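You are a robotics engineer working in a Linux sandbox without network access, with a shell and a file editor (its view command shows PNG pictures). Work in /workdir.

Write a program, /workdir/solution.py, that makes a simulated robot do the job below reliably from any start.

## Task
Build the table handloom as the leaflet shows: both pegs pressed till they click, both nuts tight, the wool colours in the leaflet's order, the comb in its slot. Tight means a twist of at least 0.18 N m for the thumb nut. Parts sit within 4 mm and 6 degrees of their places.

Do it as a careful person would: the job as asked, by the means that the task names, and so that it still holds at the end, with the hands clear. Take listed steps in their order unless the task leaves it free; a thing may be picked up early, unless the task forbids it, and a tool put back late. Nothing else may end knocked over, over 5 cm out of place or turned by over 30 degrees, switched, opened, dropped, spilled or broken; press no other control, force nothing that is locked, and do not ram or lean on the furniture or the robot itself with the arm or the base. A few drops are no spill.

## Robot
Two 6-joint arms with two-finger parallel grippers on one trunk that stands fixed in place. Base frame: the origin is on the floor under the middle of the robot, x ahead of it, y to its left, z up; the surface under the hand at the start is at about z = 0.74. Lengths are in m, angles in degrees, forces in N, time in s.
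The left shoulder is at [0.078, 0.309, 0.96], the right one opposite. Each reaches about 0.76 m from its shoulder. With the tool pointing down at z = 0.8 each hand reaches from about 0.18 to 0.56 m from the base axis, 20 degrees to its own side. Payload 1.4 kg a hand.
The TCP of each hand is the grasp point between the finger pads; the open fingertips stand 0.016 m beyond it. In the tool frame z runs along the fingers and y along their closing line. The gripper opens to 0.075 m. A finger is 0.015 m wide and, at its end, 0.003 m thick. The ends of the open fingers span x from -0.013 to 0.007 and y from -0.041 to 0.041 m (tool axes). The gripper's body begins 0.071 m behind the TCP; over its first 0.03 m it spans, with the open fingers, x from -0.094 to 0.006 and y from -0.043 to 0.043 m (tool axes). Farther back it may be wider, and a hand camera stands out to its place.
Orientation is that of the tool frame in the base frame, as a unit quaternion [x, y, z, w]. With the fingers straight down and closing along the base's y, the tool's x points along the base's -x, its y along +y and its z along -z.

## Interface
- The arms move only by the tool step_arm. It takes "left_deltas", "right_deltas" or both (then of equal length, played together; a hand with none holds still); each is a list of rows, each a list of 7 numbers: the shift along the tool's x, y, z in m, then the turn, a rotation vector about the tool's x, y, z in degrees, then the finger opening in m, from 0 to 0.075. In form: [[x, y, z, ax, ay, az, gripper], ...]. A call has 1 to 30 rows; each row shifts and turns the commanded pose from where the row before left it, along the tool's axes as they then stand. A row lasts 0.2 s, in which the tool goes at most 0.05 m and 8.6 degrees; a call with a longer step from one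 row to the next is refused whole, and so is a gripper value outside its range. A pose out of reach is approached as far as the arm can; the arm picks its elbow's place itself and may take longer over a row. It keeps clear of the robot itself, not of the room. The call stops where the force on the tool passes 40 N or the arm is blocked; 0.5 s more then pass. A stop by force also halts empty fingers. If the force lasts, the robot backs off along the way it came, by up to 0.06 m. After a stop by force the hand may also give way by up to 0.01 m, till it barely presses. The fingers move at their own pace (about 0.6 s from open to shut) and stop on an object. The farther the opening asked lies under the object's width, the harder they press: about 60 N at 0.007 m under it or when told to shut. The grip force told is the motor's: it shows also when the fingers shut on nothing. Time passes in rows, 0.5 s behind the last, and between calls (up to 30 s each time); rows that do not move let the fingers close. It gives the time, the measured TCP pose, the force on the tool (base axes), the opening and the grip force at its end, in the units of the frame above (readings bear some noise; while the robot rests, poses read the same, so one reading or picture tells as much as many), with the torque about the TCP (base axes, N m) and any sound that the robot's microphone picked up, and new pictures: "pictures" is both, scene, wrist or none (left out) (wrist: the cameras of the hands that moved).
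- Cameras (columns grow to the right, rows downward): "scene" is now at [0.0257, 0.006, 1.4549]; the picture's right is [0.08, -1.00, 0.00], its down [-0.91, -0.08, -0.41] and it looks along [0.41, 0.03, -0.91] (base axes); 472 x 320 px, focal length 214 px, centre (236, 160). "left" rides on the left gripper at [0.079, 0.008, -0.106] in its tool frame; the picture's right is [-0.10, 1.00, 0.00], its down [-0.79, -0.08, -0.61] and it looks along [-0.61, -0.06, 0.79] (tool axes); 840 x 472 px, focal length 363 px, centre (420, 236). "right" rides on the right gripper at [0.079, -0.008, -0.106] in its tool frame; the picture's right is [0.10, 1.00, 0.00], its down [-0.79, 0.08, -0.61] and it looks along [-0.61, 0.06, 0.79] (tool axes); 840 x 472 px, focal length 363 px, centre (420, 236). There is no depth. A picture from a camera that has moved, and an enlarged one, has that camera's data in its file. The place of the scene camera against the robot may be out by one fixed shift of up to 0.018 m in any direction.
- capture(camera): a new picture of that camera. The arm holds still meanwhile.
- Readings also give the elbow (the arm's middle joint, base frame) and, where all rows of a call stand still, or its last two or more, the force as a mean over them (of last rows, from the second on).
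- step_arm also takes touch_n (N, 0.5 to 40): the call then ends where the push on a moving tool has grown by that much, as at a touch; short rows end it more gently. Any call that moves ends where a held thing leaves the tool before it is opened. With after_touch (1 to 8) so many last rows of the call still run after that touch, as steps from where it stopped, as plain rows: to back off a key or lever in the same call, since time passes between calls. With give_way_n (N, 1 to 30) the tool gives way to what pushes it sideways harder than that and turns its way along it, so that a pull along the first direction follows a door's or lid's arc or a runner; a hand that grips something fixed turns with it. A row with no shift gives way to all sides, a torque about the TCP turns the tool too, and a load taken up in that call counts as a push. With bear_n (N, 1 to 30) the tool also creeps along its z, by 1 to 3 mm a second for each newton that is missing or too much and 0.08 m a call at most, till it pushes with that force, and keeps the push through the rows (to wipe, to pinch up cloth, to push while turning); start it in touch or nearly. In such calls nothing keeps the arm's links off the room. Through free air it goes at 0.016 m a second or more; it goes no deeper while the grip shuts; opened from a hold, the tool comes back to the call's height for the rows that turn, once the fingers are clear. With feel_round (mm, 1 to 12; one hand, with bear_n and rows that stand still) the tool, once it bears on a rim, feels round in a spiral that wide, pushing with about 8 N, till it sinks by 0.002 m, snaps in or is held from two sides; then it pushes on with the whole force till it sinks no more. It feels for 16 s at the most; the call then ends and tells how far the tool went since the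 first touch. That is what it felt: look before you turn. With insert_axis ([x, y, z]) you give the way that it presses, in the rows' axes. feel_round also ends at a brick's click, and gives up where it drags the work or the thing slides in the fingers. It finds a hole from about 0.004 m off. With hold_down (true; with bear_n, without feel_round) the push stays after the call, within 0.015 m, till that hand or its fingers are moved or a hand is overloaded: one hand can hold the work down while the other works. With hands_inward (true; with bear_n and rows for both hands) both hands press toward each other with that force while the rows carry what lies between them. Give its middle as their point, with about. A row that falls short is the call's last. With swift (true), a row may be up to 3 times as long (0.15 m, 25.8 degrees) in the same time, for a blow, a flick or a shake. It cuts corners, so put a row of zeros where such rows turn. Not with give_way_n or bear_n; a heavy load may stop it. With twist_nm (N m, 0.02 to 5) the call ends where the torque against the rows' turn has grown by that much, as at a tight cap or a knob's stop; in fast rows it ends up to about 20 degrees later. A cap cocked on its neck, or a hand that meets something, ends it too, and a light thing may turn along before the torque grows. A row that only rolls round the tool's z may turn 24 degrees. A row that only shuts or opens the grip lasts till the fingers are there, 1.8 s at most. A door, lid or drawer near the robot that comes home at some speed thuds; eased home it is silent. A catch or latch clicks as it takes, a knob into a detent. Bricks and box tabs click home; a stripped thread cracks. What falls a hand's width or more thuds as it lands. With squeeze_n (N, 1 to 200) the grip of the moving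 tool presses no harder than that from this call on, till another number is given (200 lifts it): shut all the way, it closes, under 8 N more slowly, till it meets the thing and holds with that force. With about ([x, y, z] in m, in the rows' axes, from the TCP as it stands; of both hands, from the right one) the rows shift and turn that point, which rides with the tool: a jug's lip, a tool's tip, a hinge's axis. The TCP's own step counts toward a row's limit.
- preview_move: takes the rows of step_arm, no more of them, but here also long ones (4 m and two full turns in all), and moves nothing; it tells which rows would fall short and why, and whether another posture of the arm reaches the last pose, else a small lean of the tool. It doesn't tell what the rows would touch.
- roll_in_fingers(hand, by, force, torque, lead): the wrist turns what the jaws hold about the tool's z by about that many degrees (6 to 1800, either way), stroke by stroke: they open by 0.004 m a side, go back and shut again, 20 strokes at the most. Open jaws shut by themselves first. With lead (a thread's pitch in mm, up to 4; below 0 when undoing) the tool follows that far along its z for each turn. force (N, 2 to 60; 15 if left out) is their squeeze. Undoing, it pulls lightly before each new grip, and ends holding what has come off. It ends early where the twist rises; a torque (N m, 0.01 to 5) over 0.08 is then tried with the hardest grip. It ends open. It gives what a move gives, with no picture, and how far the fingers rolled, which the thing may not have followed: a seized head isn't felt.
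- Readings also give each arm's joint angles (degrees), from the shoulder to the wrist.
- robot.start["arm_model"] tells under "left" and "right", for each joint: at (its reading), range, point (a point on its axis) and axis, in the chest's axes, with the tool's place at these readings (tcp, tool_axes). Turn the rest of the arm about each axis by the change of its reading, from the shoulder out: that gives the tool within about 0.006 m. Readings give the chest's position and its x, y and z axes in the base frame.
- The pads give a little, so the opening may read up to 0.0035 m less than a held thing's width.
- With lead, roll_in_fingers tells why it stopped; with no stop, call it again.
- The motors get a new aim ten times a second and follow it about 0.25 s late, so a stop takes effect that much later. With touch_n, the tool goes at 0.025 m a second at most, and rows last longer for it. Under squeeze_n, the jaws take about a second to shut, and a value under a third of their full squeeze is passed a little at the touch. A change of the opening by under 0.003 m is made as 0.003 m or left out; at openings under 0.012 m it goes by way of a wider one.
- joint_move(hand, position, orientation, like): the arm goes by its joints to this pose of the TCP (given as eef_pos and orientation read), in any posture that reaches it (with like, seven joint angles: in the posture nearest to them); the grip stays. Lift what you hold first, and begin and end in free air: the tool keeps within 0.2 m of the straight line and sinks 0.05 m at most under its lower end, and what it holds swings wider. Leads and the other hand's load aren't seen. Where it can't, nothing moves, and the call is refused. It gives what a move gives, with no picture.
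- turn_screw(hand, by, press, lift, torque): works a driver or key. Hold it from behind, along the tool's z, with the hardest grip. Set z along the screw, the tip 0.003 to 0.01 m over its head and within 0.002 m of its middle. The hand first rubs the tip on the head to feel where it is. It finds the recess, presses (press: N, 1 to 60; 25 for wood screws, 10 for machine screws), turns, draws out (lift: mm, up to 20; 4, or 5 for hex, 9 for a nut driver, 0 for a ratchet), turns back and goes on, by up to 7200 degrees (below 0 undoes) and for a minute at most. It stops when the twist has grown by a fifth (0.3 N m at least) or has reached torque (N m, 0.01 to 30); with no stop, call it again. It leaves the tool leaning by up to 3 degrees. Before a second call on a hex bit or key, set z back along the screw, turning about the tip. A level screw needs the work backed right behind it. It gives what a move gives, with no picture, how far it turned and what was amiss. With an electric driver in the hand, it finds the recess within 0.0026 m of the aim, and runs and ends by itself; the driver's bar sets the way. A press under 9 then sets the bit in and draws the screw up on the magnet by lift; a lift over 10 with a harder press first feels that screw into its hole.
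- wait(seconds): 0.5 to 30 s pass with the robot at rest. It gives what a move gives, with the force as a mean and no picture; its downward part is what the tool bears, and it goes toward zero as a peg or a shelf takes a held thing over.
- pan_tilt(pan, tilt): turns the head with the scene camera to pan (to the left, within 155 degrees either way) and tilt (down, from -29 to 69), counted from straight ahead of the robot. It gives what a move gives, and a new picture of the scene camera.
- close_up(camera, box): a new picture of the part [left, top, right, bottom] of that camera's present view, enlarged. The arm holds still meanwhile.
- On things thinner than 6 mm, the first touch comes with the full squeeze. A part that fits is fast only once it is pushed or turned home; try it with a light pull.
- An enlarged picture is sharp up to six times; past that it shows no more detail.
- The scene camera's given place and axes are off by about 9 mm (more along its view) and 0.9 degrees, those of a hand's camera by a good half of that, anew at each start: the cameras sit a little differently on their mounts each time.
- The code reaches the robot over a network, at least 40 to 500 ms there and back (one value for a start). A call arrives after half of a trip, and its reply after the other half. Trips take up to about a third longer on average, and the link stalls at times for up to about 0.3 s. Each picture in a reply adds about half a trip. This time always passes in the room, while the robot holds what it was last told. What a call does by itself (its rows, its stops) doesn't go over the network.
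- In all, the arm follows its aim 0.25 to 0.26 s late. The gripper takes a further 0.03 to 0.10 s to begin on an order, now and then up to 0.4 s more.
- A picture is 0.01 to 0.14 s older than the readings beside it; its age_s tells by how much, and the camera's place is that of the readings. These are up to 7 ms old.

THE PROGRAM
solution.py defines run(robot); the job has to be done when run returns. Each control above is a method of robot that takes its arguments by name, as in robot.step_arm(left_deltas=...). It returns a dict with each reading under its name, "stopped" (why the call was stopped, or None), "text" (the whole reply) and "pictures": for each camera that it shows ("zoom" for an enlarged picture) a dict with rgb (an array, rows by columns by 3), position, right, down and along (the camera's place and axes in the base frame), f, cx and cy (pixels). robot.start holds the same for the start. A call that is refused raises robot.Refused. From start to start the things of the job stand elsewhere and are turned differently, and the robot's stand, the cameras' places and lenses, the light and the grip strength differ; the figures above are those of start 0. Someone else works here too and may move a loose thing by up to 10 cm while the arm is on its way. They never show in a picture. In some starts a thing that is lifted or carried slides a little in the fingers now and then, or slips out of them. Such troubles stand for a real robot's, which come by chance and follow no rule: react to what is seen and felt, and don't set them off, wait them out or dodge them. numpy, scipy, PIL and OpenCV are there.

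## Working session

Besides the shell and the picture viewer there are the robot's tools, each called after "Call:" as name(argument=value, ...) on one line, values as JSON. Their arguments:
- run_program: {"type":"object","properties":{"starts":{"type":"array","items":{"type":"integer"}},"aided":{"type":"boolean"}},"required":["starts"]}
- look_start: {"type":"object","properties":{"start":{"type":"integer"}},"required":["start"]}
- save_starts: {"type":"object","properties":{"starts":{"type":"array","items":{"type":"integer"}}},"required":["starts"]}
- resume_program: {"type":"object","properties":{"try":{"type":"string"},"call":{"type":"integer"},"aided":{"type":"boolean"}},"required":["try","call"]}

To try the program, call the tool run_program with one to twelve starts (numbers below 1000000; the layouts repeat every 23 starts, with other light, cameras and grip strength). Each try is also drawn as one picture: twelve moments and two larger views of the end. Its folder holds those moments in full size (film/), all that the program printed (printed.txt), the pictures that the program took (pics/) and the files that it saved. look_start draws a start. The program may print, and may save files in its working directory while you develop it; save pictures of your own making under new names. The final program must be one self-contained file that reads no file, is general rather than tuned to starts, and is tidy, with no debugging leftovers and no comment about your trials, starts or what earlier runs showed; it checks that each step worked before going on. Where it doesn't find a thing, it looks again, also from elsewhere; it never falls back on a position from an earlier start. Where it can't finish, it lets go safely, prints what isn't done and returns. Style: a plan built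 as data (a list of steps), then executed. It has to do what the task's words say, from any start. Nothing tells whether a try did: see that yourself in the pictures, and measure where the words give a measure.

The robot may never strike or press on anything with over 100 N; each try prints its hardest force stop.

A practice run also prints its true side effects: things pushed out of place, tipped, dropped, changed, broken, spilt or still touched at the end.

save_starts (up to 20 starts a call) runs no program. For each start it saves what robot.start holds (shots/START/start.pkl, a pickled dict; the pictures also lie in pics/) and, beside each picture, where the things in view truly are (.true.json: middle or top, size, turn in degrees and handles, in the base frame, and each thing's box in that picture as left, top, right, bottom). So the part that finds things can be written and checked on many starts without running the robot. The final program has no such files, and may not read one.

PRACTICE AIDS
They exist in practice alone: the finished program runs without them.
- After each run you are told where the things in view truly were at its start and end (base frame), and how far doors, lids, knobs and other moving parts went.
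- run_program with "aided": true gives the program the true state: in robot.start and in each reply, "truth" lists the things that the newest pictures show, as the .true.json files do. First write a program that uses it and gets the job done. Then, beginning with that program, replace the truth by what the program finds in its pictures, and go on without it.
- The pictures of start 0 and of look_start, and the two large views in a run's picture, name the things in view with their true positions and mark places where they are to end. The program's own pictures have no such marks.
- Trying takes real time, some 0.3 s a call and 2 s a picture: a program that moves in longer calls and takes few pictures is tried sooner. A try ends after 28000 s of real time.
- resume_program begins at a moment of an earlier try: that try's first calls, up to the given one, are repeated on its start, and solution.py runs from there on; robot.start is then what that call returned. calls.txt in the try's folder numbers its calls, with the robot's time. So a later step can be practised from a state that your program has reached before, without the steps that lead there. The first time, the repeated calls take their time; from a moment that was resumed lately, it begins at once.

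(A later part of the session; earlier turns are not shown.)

```bash
cd /workdir && wc -l src/*.py dev/*.py && cat src/10_math.py src/20_shapes.py
```

```text
    98 src/10_math.py
   229 src/20_shapes.py
   205 src/30_vision.py
    29 src/35_node.py
   216 src/40_arm.py
   148 src/50_world.py
   140 src/55_survey.py
   186 src/60_bench.py
   118 src/65_grips.py
   151 src/70_hands.py
   174 src/80_builder.py
  1628 dev/_all.py
    10 dev/build.py
    20 dev/draw.py
    24 dev/e1.py
    19 dev/e2.py
    12 dev/e3.py
    21 dev/e4.py
    66 dev/fit.py
    45 dev/geo.py
    68 dev/hooks.py
    50 dev/kin.py
     6 dev/lib.py
    43 dev/m1.py
    19 dev/m2.py
    47 dev/m3.py
    13 dev/m4.py
    29 dev/m5.py
    18 dev/m6.py
    47 dev/m7.py
    52 dev/m8.py
    34 dev/mot0.py
    19 dev/p1.py
    27 dev/p2.py
    22 dev/p3.py
    20 dev/p4.py
    22 dev/p5.py
    10 dev/t.py
    18 dev/tlook.py
    12 dev/top.py
    14 dev/truth.py
    22 dev/tsurvey.py
   180 dev/vis.py
  4331 total
"""Builds the table handloom.

The arms read their own pose only roughly, so every part is found, measured in the fingers and
steered home by fitting its edges to pictures. The work is a list of steps (PLAN) that run() carries out.
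"""
import itertools

import cv2
import numpy as np
from scipy.spatial import ConvexHull
from scipy.spatial.transform import Rotation

TABLE = .74          # height of the table top; all poses are told in a frame that has it level there
TRAY = .006          # height of a tray's floor over the table
X, Y, UP = np.eye(3)
SAME = np.eye(4)


class Trouble(Exception):
    """A step did not come out as it should."""


class Slipped(Trouble):
    """The part has left the fingers."""


# ---------------------------------------------------------------- poses

def unit(v):
    v = np.asarray(v, float)
    return v / np.maximum(np.linalg.norm(v, axis=-1, keepdims=True), 1e-12)


def skew(v):
    return np.array([[0, -v[2], v[1]], [v[2], 0, -v[0]], [-v[1], v[0], 0]])


def rot(v):
    return cv2.Rodrigues(np.array(v, float))[0]


def rotvec(R):
    return Rotation.from_matrix(R).as_rotvec()


def pose(R=np.eye(3), p=(0, 0, 0)):
    T = np.eye(4)
    T[:3, :3], T[:3, 3] = R, p
    return T


def shift(x=0., y=0., z=0.):
    return pose(p=(x, y, z))


def turn(axis, degrees):
    return pose(rot(np.eye(3)['xyz'.index(axis)] * np.radians(degrees)))


def inv(T):
    return pose(T[:3, :3].T, -T[:3, :3].T @ T[:3, 3])


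def apply(T, P):
    return np.asarray(P, float) @ T[:3, :3].T + T[:3, 3]


def nudge(T, e, pivot=None):
    """T shifted by e[:3] and turned by e[3:] about the pivot (its own origin if none), in the outer axes."""
    R, pivot = rot(e[3:]), T[:3, 3] if pivot is None else pivot
    return pose(R @ T[:3, :3], pivot + R @ (T[:3, 3] - pivot) + e[:3])


def gap(A, B):
    """The nudge that takes pose A to pose B."""
    return np.r_[B[:3, 3] - A[:3, 3], rotvec(B[:3, :3] @ A[:3, :3].T)]


def norm(v):
    return float(np.linalg.norm(v))


def angle(a, b):
    return float(np.degrees(np.arccos(np.clip(unit(a) @ unit(b), -1, 1))))


def between(A, B, step, degrees):
    """Poses on the straight way from A (left out) to B."""
    e = gap(A, B)
    n = int(max(1, np.ceil(norm(e[:3]) / step), np.ceil(np.degrees(norm(e[3:])) / degrees)))
    return [nudge(A, e * (i + 1) / n) for i in range(n)]


def hand_pose(yaw, pitch, p):
    """Fingers pointing down at p, then pitched forward and yawed."""
    return shift(*p) @ turn('z', yaw) @ turn('y', 180 - pitch)


# ---------------------------------------------------------------- shapes

def corners(x, y, z):
    return list(itertools.product(x, y, z))


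class Shape:
    """A rigid thing as edge samples (to find it in pictures) and convex solids (for what it hides or hits)."""

    def __init__(self, step=.003):
        self.step, self.cones, self.solids = step, [], []
        self.edges, self.skin = np.zeros((0, 12)), np.zeros((0, 3))
        self.sharp = np.inf   # the edges from this one on are rounded, and show only as outlines

    def line(self, a, b, n1, n2):
        """An edge from a to b between faces with these normals."""
        a, b = np.array(a, float), np.array(b, float)
        steps = norm(b - a) / self.step
        n = int(np.clip(steps, 1, 10 + steps / 3))
        P = a + (b - a) * ((np.arange(n) + .5) / n)[:, None]
        self.edges = np.vstack([self.edges, np.c_[P, np.tile(np.r_[unit(b - a), n1, n2], (n, 1))]])
        return self

    def solid(self, points, edges=True):
        points = np.array(points, float)
        hull = ConvexHull(points)
        planes, skin = hull.equations, [self.skin, points[hull.vertices]]
        self.solids.append(np.unique(planes.round(6), axis=0))
        for i, triangle in enumerate(hull.simplices):
            for k, j in enumerate(hull.neighbors[i]):
                if j > i and planes[i, :3] @ planes[j, :3] < .99:
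                    a, b = points[np.delete(triangle, k)]
                    skin.append(np.linspace(a, b, int(norm(b - a) / .012) + 2)[1:-1])
                    if edges:
                        self.line(a, b, planes[i, :3], planes[j, :3])
        self.skin = np.vstack(skin)
        self.middle = (self.skin.min(0) + self.skin.max(0)) / 2
        self.radius = np.linalg.norm(self.skin - self.middle, axis=1).max()
        counts = [len(s) for s in self.solids]
        self.planes, self.first = np.vstack(self.solids), np.cumsum([0] + counts[:-1])
        return self

    def box(self, x, y, z, edges=True):
        return self.solid(corners(x, y, z), edges)

    def ring(self, T, r, z, side, face):
        n = int(np.clip(9 * r / self.step, 12, 40))
        a = (np.arange(n) + .5) * 2 * np.pi / n
        out, R = np.c_[np.cos(a), np.sin(a), 0 * a], T[:3, :3].T
        normals = [(out * m[0] + UP * m[1]) @ R for m in (side, face)]
        self.edges = np.vstack([self.edges, np.c_[apply(T, out * r + UP * z), np.cross(UP, out) @ R, *normals]])

    def lathe(self, profile, T=np.eye(4), bore=0.):
        """A turned body; the profile lists (radius, height) from the foot up."""
        profile = np.array(profile, float)
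        normals = [(0, -1)] + [(b, -a) for a, b in unit(np.diff(profile, axis=0))] + [(0, 1)]
        for i, (r, z) in enumerate(profile):
            if np.dot(normals[i], normals[i + 1]) < .6:
                self.ring(T, r, z, normals[i], normals[i + 1])
            if i and z > profile[i - 1, 1] + 1e-5:
                self.cones.append((T, *profile[i - 1], r, z))
                around = np.arange(10) * np.pi / 5
                rims = [(q * np.cos(b), q * np.sin(b), h) for q, h in profile[i - 1:i + 1] for b in around]
                self.solid(apply(T, rims), False)
        if bore:
            self.ring(T, bore, profile[-1, 1], (0, 1), (0, 1))
        return self

    def pocket(self, x, y, z):
        c = [(x[0], y[0], z), (x[1], y[0], z), (x[1], y[1], z), (x[0], y[1], z)]
        for i in range(4):
            self.line(c[i - 1], c[i], UP, UP)
        return self

    def distance(self, P):
        """How far the points are outside the shape, at least."""
        heights = P @ self.planes[:, :3].T + self.planes[:, 3]
        return np.maximum.reduceat(heights, self.first, axis=1).min(1)

    def hides(self, P, eye, margin):
        """Which of the points the shape, grown by the margin, hides from the eye."""
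        hidden = np.zeros(len(P), bool)
        near = np.linalg.norm(np.cross(unit(eye - P), self.middle - P), axis=1) < self.radius + 2 * abs(margin)
        if near.any():
            P = P[near]
            rate = (eye - P) @ self.planes[:, :3].T
            t = (margin - P @ self.planes[:, :3].T - self.planes[:, 3]) / np.where(rate == 0, 1e-12, rate)
            enter = np.maximum.reduceat(np.where(rate < 0, t, 0), self.first, axis=1)
            leave = np.minimum.reduceat(np.where(rate >= 0, t, 1), self.first, axis=1)
            hidden[near] = (np.maximum(enter, 0) < np.minimum(leave, 1)).any(1)
        return hidden

    def outline(self, eye):
        """Points, directions and weights of the edges that an eye at this place sees."""
        E = self.edges
        sight = unit(eye - E[:, :3])
        a, b = (sight * E[:, 6:9]).sum(1), (sight * E[:, 9:12]).sum(1)
        keep = np.where(np.arange(len(E)) < self.sharp, np.maximum(a, b) > .1, a * b < 0)
        P, D, W = [E[keep, :3]], [E[keep, 3:6]], [np.where(np.minimum(a, b) < 0, 1, .7)[keep]]
        for T, r0, z0, r1, z1 in self.cones:
            e = apply(inv(T), eye)
            c = (r0 + (r1 - r0) / (z1 - z0) * (e[2] - z0)) / max(np.hypot(e[0], e[1]), 1e-9)
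            if abs(c) < .98:
                n = int(np.clip((z1 - z0) / self.step * 1.3, 1, 12))
                for side in np.arctan2(e[1], e[0]) + np.arccos(c) * np.array([-1, 1]):
                    p0, p1 = apply(T, [(r * np.cos(side), r * np.sin(side), z) for r, z in ((r0, z0), (r1, z1))])
                    P.append(p0 + (p1 - p0) * ((np.arange(n) + .5) / n)[:, None])
                    D.append(np.tile(unit(p1 - p0), (n, 1)))
                    W.append(np.ones(n))
        P, D, W = np.vstack(P), np.vstack(D), np.concatenate(W)
        seen = ~self.hides(P, eye, -.0003) if self.solids else np.ones(len(P), bool)
        return P[seen], D[seen], W[seen]


def clearance(a, A, b, B):
    """About how far shape a at pose A is from shape b at pose B (below zero: they overlap)."""
    T = inv(B) @ A
    apart = norm(apply(T, a.middle) - b.middle) - a.radius - b.radius
    if apart > .03:
        return apart
    least = .03
    for one, other, U in ((a, b, T), (b, a, inv(T))):
        P = apply(U, one.skin)
        P = P[np.linalg.norm(P - other.middle, axis=1) < other.radius + .03]
        if len(P):
            least = min(least, other.distance(P).min())
    return least


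# The loom's frame: origin under the middle of the base, x to the back, y to the left, z up.
DECK = .036                      # top of the base
FOOT = .007                      # floor of the mortises
POST = .1662                     # an upright's length without its stud
POST_X, POST_Y = .035, .11       # the mortises' middles
PEG_X, PEG_Y = -.060, .085       # the pins for the pegs
SLOT_X = -.062                   # the comb's slot
SEATS = .0497 + .044 * np.arange(3)   # floors of an upright's hooks, over its foot
SEAT_X = -.027                   # middle of a hook, from the middle of the upright
RAIL = .014                      # the rail's thickness
PIN_Y = .027 * (2.5 - np.arange(6))   # the bobbins' pins, from left to right


def base_shape():
    s = Shape(.004).box((-.078, .078), (-.132, .132), (0, DECK))
    s.step = .002
    for k in (-1, 1):
        s.pocket(POST_X + np.array([-.0155, .0155]), k * POST_Y + np.array([-.0084, .0084]), DECK)
        s.lathe([(.0039, DECK), (.0039, .052), (.0031, .054)], shift(PEG_X, k * PEG_Y))
    return s.pocket(SLOT_X + np.array([-.0056, .0056]), (-.0232, .0232), DECK)


def upright_shape():
    y = (-.008, .008)
    s = Shape().solid(corners((-.015, .015), y, (.005, POST)) + corners((-.0135, .0135), (-.0065, .0065), (0,)))
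    for z in SEATS:
        s.box((-.042, -.015), y, (z - .0073, z)).box((-.021, -.015), y, (z, z + .009))
        s.solid(corners((-.042, -.033), y, (z, z + .010)) + corners((-.042, -.0365), y, (z + .0135,)))
    return s.lathe([(.003, POST), (.003, .192)])


def rail_shape():
    s = Shape().box((-.0117, .0117), (-.099, .099), (0, RAIL))
    for k in (-1, 1):
        s.lathe([(.016, 0), (.016, RAIL)], shift(y=k * POST_Y), .0033)
    for y in PIN_Y:
        s.lathe([(.0029, RAIL), (.0029, .0385), (.002, .04)], shift(y=y))
    return s


def rod_shape(r):
    a, reach = (np.arange(8) + .5) * np.pi / 4, r / np.cos(np.pi / 8)
    s = Shape().solid([(reach * np.cos(b), y, reach * np.sin(b)) for b in a for y in (-.1, .1)])
    for k in (-1, 1):
        s.lathe([(.005, .1), (.005, .1248)], turn('x', 90 * k))
    return s


def comb_shape(teeth):
    s, thick = Shape(.005 if len(teeth) > 1 else .002), (-.0048, .0048)
    for y in teeth:
        s.box(thick, y, (0, .026))
    s.step = .002
    s.box(thick, (-.0218, .0218), (.026, .0355))
    s.sharp, x, y, z = len(s.edges), (-.006, .006), (-.007, .007), (.0375, .0834)
    return s.solid(corners((-.008, .008), y, z) + corners(x, (-.009, .009), z) + corners(x, y, (.0355, .0854)))


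SHAPES = {
    'base': base_shape(),
    'upright': upright_shape(),
    'rail': rail_shape(),
    'beam': rod_shape(.0115),
    'heddle': rod_shape(.008),
    'comb': comb_shape([(y - .0015, y + .0015) for y in np.linspace(-.0205, .0205, 8)]),
    'nut': Shape(.002).lathe([(.008, 0), (.008, .0058), (.0146, .0058), (.0146, .018)], bore=.00325),
    'peg': Shape(.002).lathe([(.011, 0), (.011, .02), (.007, .028), (.007, .036), (.011, .042), (.011, .046), (.006, .0485)]),
    'bobbin': Shape(.002).lathe([(.0114, 0), (.0114, .0032), (.0109, .0032), (.0109, .0328), (.0114, .0328), (.0114, .036)],
                                bore=.0034),
}
FROM_AFAR = dict(SHAPES, comb=comb_shape([(-.022, .022)]))


def finger_outline(width):
    """The edges of the fingers as the hand's own camera sees them, in the tool's frame."""
    s = Shape(.002)
    eye = unit((.079, 0, -.106))
    for k in (-1, 1):
        V = np.array([(7.6, 1.9, 13), (7.7, 6.6, -13.9), (8.5, 24.6, -59), (5.5, 0, 15.4), (-7.8, -.2, 13.1), (-43.7, 1.1, -32.3)])
        V = (V / 1000 + (0, width / 2, 0)) * (1, k, 1)
        for a, b in ((0, 1), (1, 2), (3, 4), (4, 5), (0, 3)):
            s.line(V[a], V[b], eye, -eye)
    return s


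def gripper_shape(width, camera):
    """The fingers and the gripper's body in the tool's frame; with the camera, also all that lies behind them."""
    s = Shape()
    sections = [((-.008, .007), .0025, .0155), ((-.030, .008), .007, -.014), ((-.070, .0085), .025, -.059), ((-.094, .0085), .029, -.071)]
    for k in (-1, 1):
        rims = [corners(x, (k * width / 2, k * (width / 2 + thick)), (z,)) for x, thick, z in sections]
        for a, b in zip(rims, rims[1:]):
            s.solid(a + b, False)
    s.box((-.094, .0085), (-.045, .045), (-.101, -.061), False)
    if camera:
        s.box((-.082, -.006), (-.038, .038), (-.21, -.101), False)
        s.box((-.01, .08), (-.012, .012), (-.135, -.108), False).box((.064, .108), (-.024, .024), (-.138, -.092), False)
    return s
```

```bash
cd /workdir && cat src/40_arm.py src/50_world.py
```

```text
# ---------------------------------------------------------------- arms

def spin(axis, a):
    """Rotation matrices about one axis for an array of angles."""
    K, a = skew(np.eye(3)[axis]), np.asarray(a)[..., None, None]
    return np.eye(3) + np.sin(a) * K + (1 - np.cos(a)) * (K @ K)


class Kinematics:
    """An arm's angles: swing, shoulder, elbow, wrist pitch, wrist yaw and roll."""

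    AHEAD = np.array([[0, 0, 1], [0, 1, 0], [-1, 0, 0.]])   # the tool's axes with the hand level and pointing ahead

    def __init__(self, model, chest):
        point, axis = np.array(model['point']) + chest, np.array(model['axis'])
        tcp, tool = np.array(model['tcp']) + chest, np.array(model['tool_axes'])
        self.root = np.r_[point[0, :2], point[1, 2]]
        self.lead = norm(point[1] - self.root)
        self.upper, self.fore = norm(point[3] - point[1]), norm(point[4] - point[3])
        self.crook = np.radians(model['at'][3] - angle(point[3] - point[1], point[4] - point[3]))
        self.neck = norm(np.cross(point[5] - point[4], axis[5]))
        self.wrist = np.array([(point[6] - tcp) @ tool[0], 0, (point[5] - tcp) @ tool[2]])
        self.limits = np.radians(np.array(model['range'])[[0, 1, 3, 4, 5, 6]])
        self.limits[0] = np.sort(self.limits[0] * axis[0, 2])
        self.limits[4] -= np.pi / 2

    def angles(self, T):
        """The angles for a stack of poses; not a number where a pose is out of reach."""
        T = np.asarray(T)
        W = T[..., :3, :3] @ self.wrist + T[..., :3, 3] - self.root
        swing = np.arctan2(W[..., 1], W[..., 0])
        R = spin(2, -swing) @ T[..., :3, :3] @ self.AHEAD.T
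        dip, yaw = np.arctan2(-R[..., 2, 0], R[..., 0, 0]), np.arcsin(np.clip(R[..., 1, 0], -1, 1))
        roll = np.arctan2(-R[..., 1, 2], R[..., 1, 1])
        out = np.hypot(W[..., 0], W[..., 1]) - self.lead - self.neck * np.cos(dip)
        high = W[..., 2] + self.neck * np.sin(dip)
        c = (out ** 2 + high ** 2 - self.upper ** 2 - self.fore ** 2) / (2 * self.upper * self.fore)
        bend = np.arccos(np.where(np.abs(c) < 1, c, np.nan))
        shoulder = np.arctan2(out, high) - np.arctan2(self.fore * np.sin(bend), self.upper + self.fore * c)
        elbow = bend + self.crook
        return np.stack([swing, shoulder, elbow, dip + np.pi / 2 - shoulder - elbow, yaw, roll], -1)

    def chain(self, q):
        """The tool's pose, and a point on and the direction of each joint's axis."""
        S = rot(UP * q[0])
        ahead, side = S[:, 0], S[:, 1]
        lean = lambda a: ahead * np.sin(a) + UP * np.cos(a)
        dip = q[1] + q[2] + q[3] - np.pi / 2
        shoulder = self.root + self.lead * ahead
        elbow = shoulder + self.upper * lean(q[1])
        neck = elbow + self.fore * lean(q[1] + q[2] - self.crook)
        wrist = neck + self.neck * lean(dip + np.pi / 2)
        R = S @ rot((0, dip, 0)) @ rot((0, 0, q[4])) @ rot((q[5], 0, 0)) @ self.AHEAD
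        points = np.array([self.root, shoulder, elbow, neck, wrist, wrist])
        return pose(R, wrist - R @ self.wrist), points, np.array([UP, side, side, side, lean(dip), R[:, 2]])

    def strain(self, T):
        """How awkward poses are: nought well inside the joints' ranges, endless outside them."""
        q = self.angles(T)
        room = np.degrees(np.minimum(q - self.limits[:, 0], self.limits[:, 1] - q))
        room[..., 2] = np.minimum(room[..., 2], np.degrees(q[..., 2] - self.crook) - 20)
        cost = (np.clip(1 - room / (30, 25, 35, 16, 35, 25), 0, None) ** 2).sum(-1)
        return np.where((room > 4).all(-1), cost, np.inf)


class Arm(Node):
    """One arm: its moves, and a running estimate of how far its hand truly is from its readings."""

    # spreads of the joints' offsets, of a shift and turn of the whole arm, and of the part that changes as it moves
    SPREAD = np.r_[np.radians([1, 1.2, 1.5, 2.5, 2.5, 2.5]), [.016] * 3, np.radians([1] * 3), [.0035] * 3, np.radians([.7] * 3)]
    STIFFNESS = np.array([70, 60, 60, 10, 10, 10])   # of the joints, in N m for each radian
    LIMB = Shape().box((-.04, .04), (-.04, .04), (-.13, .13), False)
    JOINT = Shape().box((-.04, .04), (-.04, .04), (-.04, .04), False)

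    def __init__(self, robot, side):
        self.robot, self.side, self.sign = robot, side, 1 if side == 'left' else -1
        self.kin = Kinematics(robot.start['arm_model'][side], np.array(robot.start['chest position']))
        self.bias, self.cov = np.zeros(18), np.diag(self.SPREAD ** 2)
        self.read, self.held, self.grasped, self.shapes = None, None, 0., {}
        self.note(robot.start)
        self.opening, self.aim = min(self.width, .075), self.read
        self.lens = Lens(robot, side, robot.start['pictures'][side], self)
        self.home = hand_pose(0, 0, (.19, self.sign * .53, .97))

    # What the arm knows of itself

    def note(self, reply):
        if self.side + '_eef_pos' not in reply:
            return
        read = pose(Rotation.from_quat(reply[self.side + '_orientation']).as_matrix(), reply[self.side + '_eef_pos'])
        if self.read is not None:
            keep = self.kept(read)
            fade = np.r_[np.ones(12), np.full(6, keep)]
            self.bias = self.bias * fade
            self.cov = self.cov * np.outer(fade, fade) + np.diag((1 - fade ** 2) * self.SPREAD ** 2)
        self.read, self.width = read, reply[self.side + '_gripper_width']
        self.force = np.array(reply[self.side + '_ft_force'])

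    def kept(self, read):
        e = gap(self.read, read)
        return np.exp(-norm(e[:3]) / .15 - norm(e[3:]) / 1.)

    def basis(self, read):
        """How the hand's error at these readings follows from the bias."""
        q = self.kin.angles(read)
        _, points, axes = self.kin.chain(np.nan_to_num(q, nan=.5))
        joints = np.vstack([np.cross(axes, read[:3, 3] - points).T, axes.T])
        whole = np.eye(6)
        whole[:3, 3:] = -skew(read[:3, 3] - (.45, 0, .85))
        return np.hstack([joints, whole, np.eye(6)])

    @property
    def rel(self):
        """Where the hand is believed to be."""
        return nudge(self.read, self.basis(self.read) @ self.bias)

    def reading_for(self, T):
        read = T
        for _ in range(2):
            read = nudge(T, -self.basis(read) @ (self.bias * np.r_[np.ones(12), np.full(6, self.kept(read))]))
        return read

    def doubt(self):
        """A square root of the covariance of the hand's pose."""
        B = self.basis(self.read)
        return np.linalg.cholesky(B @ self.cov @ B.T + np.diag([.0012 ** 2] * 3 + [.003 ** 2] * 3))

    def learn(self, root, x, cov):
        """Takes in that the hand was seen off by root @ x, with that covariance of x."""
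        B = self.basis(self.read)
        self.cov[12:, 12:] += np.diag([.0012 ** 2] * 3 + [.003 ** 2] * 3)
        prior = root @ root.T
        gain = self.cov @ B.T @ np.linalg.inv(prior)
        self.bias = self.bias + gain @ root @ x
        self.cov = self.cov - gain @ (prior - root @ cov @ root.T) @ gain.T

    def strain(self, T):
        """How awkward true poses of the hand are."""
        error = self.basis(self.read) @ (self.bias * np.r_[np.ones(12), np.zeros(6)])
        read = np.array(T)
        read[..., :3, :3] = rot(-error[3:]) @ read[..., :3, :3]
        read[..., :3, 3] -= error[:3]
        return self.kin.strain(read)

    def gripper(self, width=None, camera=True):
        key = round(self.width if width is None else width, 3), camera
        if key not in self.shapes:
            self.shapes[key] = gripper_shape(*key)
        return self.shapes[key]

    def limbs(self, T):
        """Boxes round the upper arm, the forearm and the wrist."""
        q = self.kin.angles(T)
        if np.isnan(q).any():
            return []
        _, p, axes = self.kin.chain(q)
        out = []
        for a, b in ((p[1], p[2]), (p[2], p[3])):
            z = unit(b - a)
            out.append((self.LIMB, pose(np.c_[np.cross(axes[1], z), axes[1], z], (a + b) / 2)))
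        return out + [(self.JOINT, pose(p=p[3])), (self.JOINT, pose(p=p[4]))]

    # Moves

    def rows(self, reads, step=.035, degrees=7.):
        """The rows that take the command through these readings."""
        out = []
        for target in reads:
            for T in between(self.aim, target, step, degrees):
                D = inv(self.aim) @ T
                out.append([float(v) for v in (*D[:3, 3], *np.degrees(rotvec(D[:3, :3])), self.opening)])
                self.aim = T
        return out

    def still(self, count=1):
        return [[0.] * 6 + [float(self.opening)]] * count

    def send(self, rows, free=False, **options):
        for i in range(0, len(rows), 30):
            reply = self.robot.step_arm(**{self.side + '_deltas': rows[i:i + 30]}, **options)
            if reply['stopped']:
                break
        self.after(reply, free, reply['stopped'] or 'bear_n' in options)
        return reply

    def after(self, reply, free=False, lost=False):
        """Takes in a reply. The aim is where the hand would rest if nothing touched it."""
        self.note(reply)
        e = gap(self.aim, self.read)
        self.aim = self.read if lost else nudge(self.aim, e * (.6 if norm(e[:3]) < .004 else .9) * free)

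    def follow(self, poses, step=.035, degrees=7., free=True, **options):
        """Moves the hand through these true poses."""
        return self.send(self.rows([self.reading_for(T) for T in poses], step, degrees), free, **options)

    def settle(self, T, within=.001, tries=4, point=SAME):
        """Brings the hand to T, making up for what it trails behind its command. What counts is a point that it carries."""
        for _ in range(tries):
            self.follow([T], .012, 3.)
            e = gap(self.T @ point, T @ point)
            if norm(e[:2]) < within and abs(e[2]) < 2.5 * within:
                break

    def press(self, T, point, force, step=.008):
        """With the hand held at T by what it touches, presses at that point with that force, and with no twist."""
        read = self.reading_for(T)
        q = self.kin.angles(read)
        rest, points, axes = self.kin.chain(q)
        pushed = self.kin.chain(q + np.cross(axes, point - T[:3, 3] + read[:3, 3] - points) @ force / self.STIFFNESS)[0]
        return self.send(self.rows([nudge(read, gap(rest, pushed))], step, 2.) + self.still(2))

    def grip(self, opening, **options):
        self.opening = opening
        return self.send(self.still(3), **options)


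# ---------------------------------------------------------------- cameras and parts

class Lens(Node):
    """A camera, on an arm or on the head."""

    def __init__(self, robot, name, picture, arm=None):
        self.robot, self.name, self.parent, self.frame = robot, name, arm, View(picture)
        self.rel = inv(arm.read) @ self.frame.T if arm else self.frame.T
        self.root = np.kron(np.eye(2), self.rel[:3, :3]) @ (spread((3, 3.5, 6), .3) if arm else spread((12, 12, 22), .9))

    def learn(self, root, x, cov):
        super().learn(root, x, cov)
        self.root = root @ np.linalg.cholesky(cov)

    def window(self, points, margin):
        """The box of the picture round these points, or None if that is nearly all of it."""
        uv, size = self.frame.pixel(apply(inv(self.T), points)), self.frame.size
        depth = max(apply(inv(self.T), points)[:, 2].min(), .05)
        share = max(((np.ptp(uv, axis=0) + 2 * margin * self.frame.f / depth) / size).max(), 1 / (3 if self.parent else 6))
        corner = np.clip((uv.min(0) + uv.max(0) - size * share) / 2, 0, size * (1 - share))
        return [float(v) for v in (*corner, *(corner + size * share))] if share < .8 else None

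    def shows(self, view, part):
        P = apply(inv(self.T), part.points)
        return (view.inside(view.pixel(P), -20) & (P[:, 2] > .02) & (P[:, 2] < (.45 if self.parent else 2))).any()

    def picture(self, box=None):
        if box is None:
            return self.robot.capture(camera=self.name)['pictures'][self.name]
        return self.robot.close_up(camera=self.name, box=box)['pictures']['zoom']

    def view(self, points=None, margin=.02):
        view = View(self.picture(None if points is None else self.window(points, margin)))
        view.lens = self
        return view


class Part(Node):
    def __init__(self, kind, colour=None, shape=None):
        self.kind, self.colour, self.shape, self.fitted = kind, colour or kind, shape or SHAPES[kind], False
        self.name = f'{colour} {kind}' if colour else kind
        self.leeway = None   # how far it may have moved unseen, as a spread

    def put(self, parent, T, mm, degrees, pivot=None):
        """Notes that the part is at T, on this parent; the spreads count along the parent's axes."""
        self.parent, self.rel = parent, T if parent is None else inv(parent.T) @ T
        self.root = spread(mm, degrees, self.rel[:3, 3] - (self.rel[:3, 3] if pivot is None else pivot))
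        self.leeway = 3 * self.root

    def lay(self, T, mm=2., degrees=1.5):
        self.put(None, T, (mm, mm, mm / 2), (.2, .2, degrees), apply(T, self.shape.middle))
        self.leeway = spread((12, 12, 0), (0, 0, 4), T[:3, 3] - self.middle)

    @property
    def carrier(self):
        first = self.line()[0]
        return first if isinstance(first, Arm) else None

    @property
    def middle(self):
        return apply(self.T, self.shape.middle)

    @property
    def points(self):
        return apply(self.T, self.shape.skin)


class Match:
    """Parts fitted to views, together with all that they and the cameras ride on."""

    def __init__(self, pairs, screens=None, reaches=None):
        self.pairs = pairs
        self.nodes = list(dict.fromkeys(n for view, part in self.pairs for n in view.lens.line() + part.line()))
        self.roots = [node.doubt() for node in self.nodes]
        self.ends = np.cumsum([0] + [root.shape[1] for root in self.roots])
        self.rels, self.screens = [node.rel for node in self.nodes], screens
        self.x, self.cov, self.quality = np.zeros(self.ends[-1]), np.eye(self.ends[-1]), []
        if self.pairs:
            sights = [(view, part.shape, part.carrier) for view, part in self.pairs]
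            self.fit = Fit(sights, self.place, self.ends[-1], screens and self.blockers)
            self.x, self.cov, self.quality = self.fit.refine(self.x, reaches) if reaches else self.fit.solve()

    def poses(self, x):
        out = {None: np.eye(4)}
        for node, rel, root, a, b in zip(self.nodes, self.rels, self.roots, self.ends, self.ends[1:]):
            out[node] = out[node.parent] @ (nudge(rel, root @ x[a:b]) if x[a:b].any() else rel)
        return out

    def place(self, x):
        poses = self.poses(x)
        back = {view.lens: inv(poses[view.lens]) for view, _ in self.pairs}
        return [back[view.lens] @ poses[part] for view, part in self.pairs]

    def blockers(self, x):
        poses, lists = self.poses(x), {}
        for lens in {view.lens for view, _ in self.pairs}:
            back = inv(poses[lens])
            lists[lens] = [(node, (shape, back @ (poses[node] if node in poses else node.T) @ T, margin))
                           for node, shape, T, margin in self.screens(lens)]
        return [[entry for node, entry in lists[view.lens] if node is not part] for view, part in self.pairs]

    def share(self, part, lens=None):
        """The number of the part's edge points that should show, and the share of them that do."""
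        found = [q for (view, p), q in zip(self.pairs, self.quality) if p is part and lens in (None, view.lens)]
        count = sum(n for n, _ in found)
        return count, sum(n * share for n, share in found) / max(count, 1)

    def sees(self, part, lens=None):
        count, share = self.share(part, lens)
        return count >= 20 and share > .5

    def seek(self, part):
        """Tries whether the part suits the pictures better a little way off. If so, it is noted there."""
        poses, rng = self.poses(self.x), np.random.default_rng(0)
        sights = [(view, inv(poses[view.lens]) @ poses[part.parent], P, D) for (view, p), (P, D, _) in
                  zip(self.pairs, self.fit.edges(self.x, -30)) if p is part and len(P) > 10]
        rel, root = inv(poses[part.parent]) @ poses[part], part.leeway
        if not sights:
            return False

        def scores(draws, blur):
            e = draws @ root.T
            R = Rotation.from_rotvec(e[:, 3:]).as_matrix() @ rel[:3, :3]
            total = -.006 * (draws ** 2).sum(1)
            for view, T, P, D in sights:
                some = slice(None, None, len(P) // 100 + 1)
                C = (T[:3, :3] @ R @ P[some].T).transpose(0, 2, 1) + apply(T, rel[:3, 3] + e[:, :3])[:, None]
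                normal = image_normals(apply(T @ rel, P[some]), D[some] @ (T @ rel)[:3, :3].T)
                total = total + view.edge_scores(view.pixel(C), normal, blur).mean(1)
            return total

        draws = rng.normal(size=(2500, root.shape[1]))
        for blur, scatter in ((3., .15), (1.5, .05)):
            best = draws[np.argsort(-scores(draws, blur))[:25]]
            draws = np.repeat(best, 30, 0) + rng.normal(size=(750, root.shape[1])) * scatter
        draws[0] = 0
        final = scores(draws, 1.5)
        better = final.max() > 1.15 * final[0] + .02
        if better:
            part.rel = nudge(rel, root @ draws[final.argmax()])
        return better

    def accept(self):
        for node, root, a, b in zip(self.nodes, self.roots, self.ends, self.ends[1:]):
            node.learn(root, self.x[a:b], self.cov[a:b, a:b])
        return self
```

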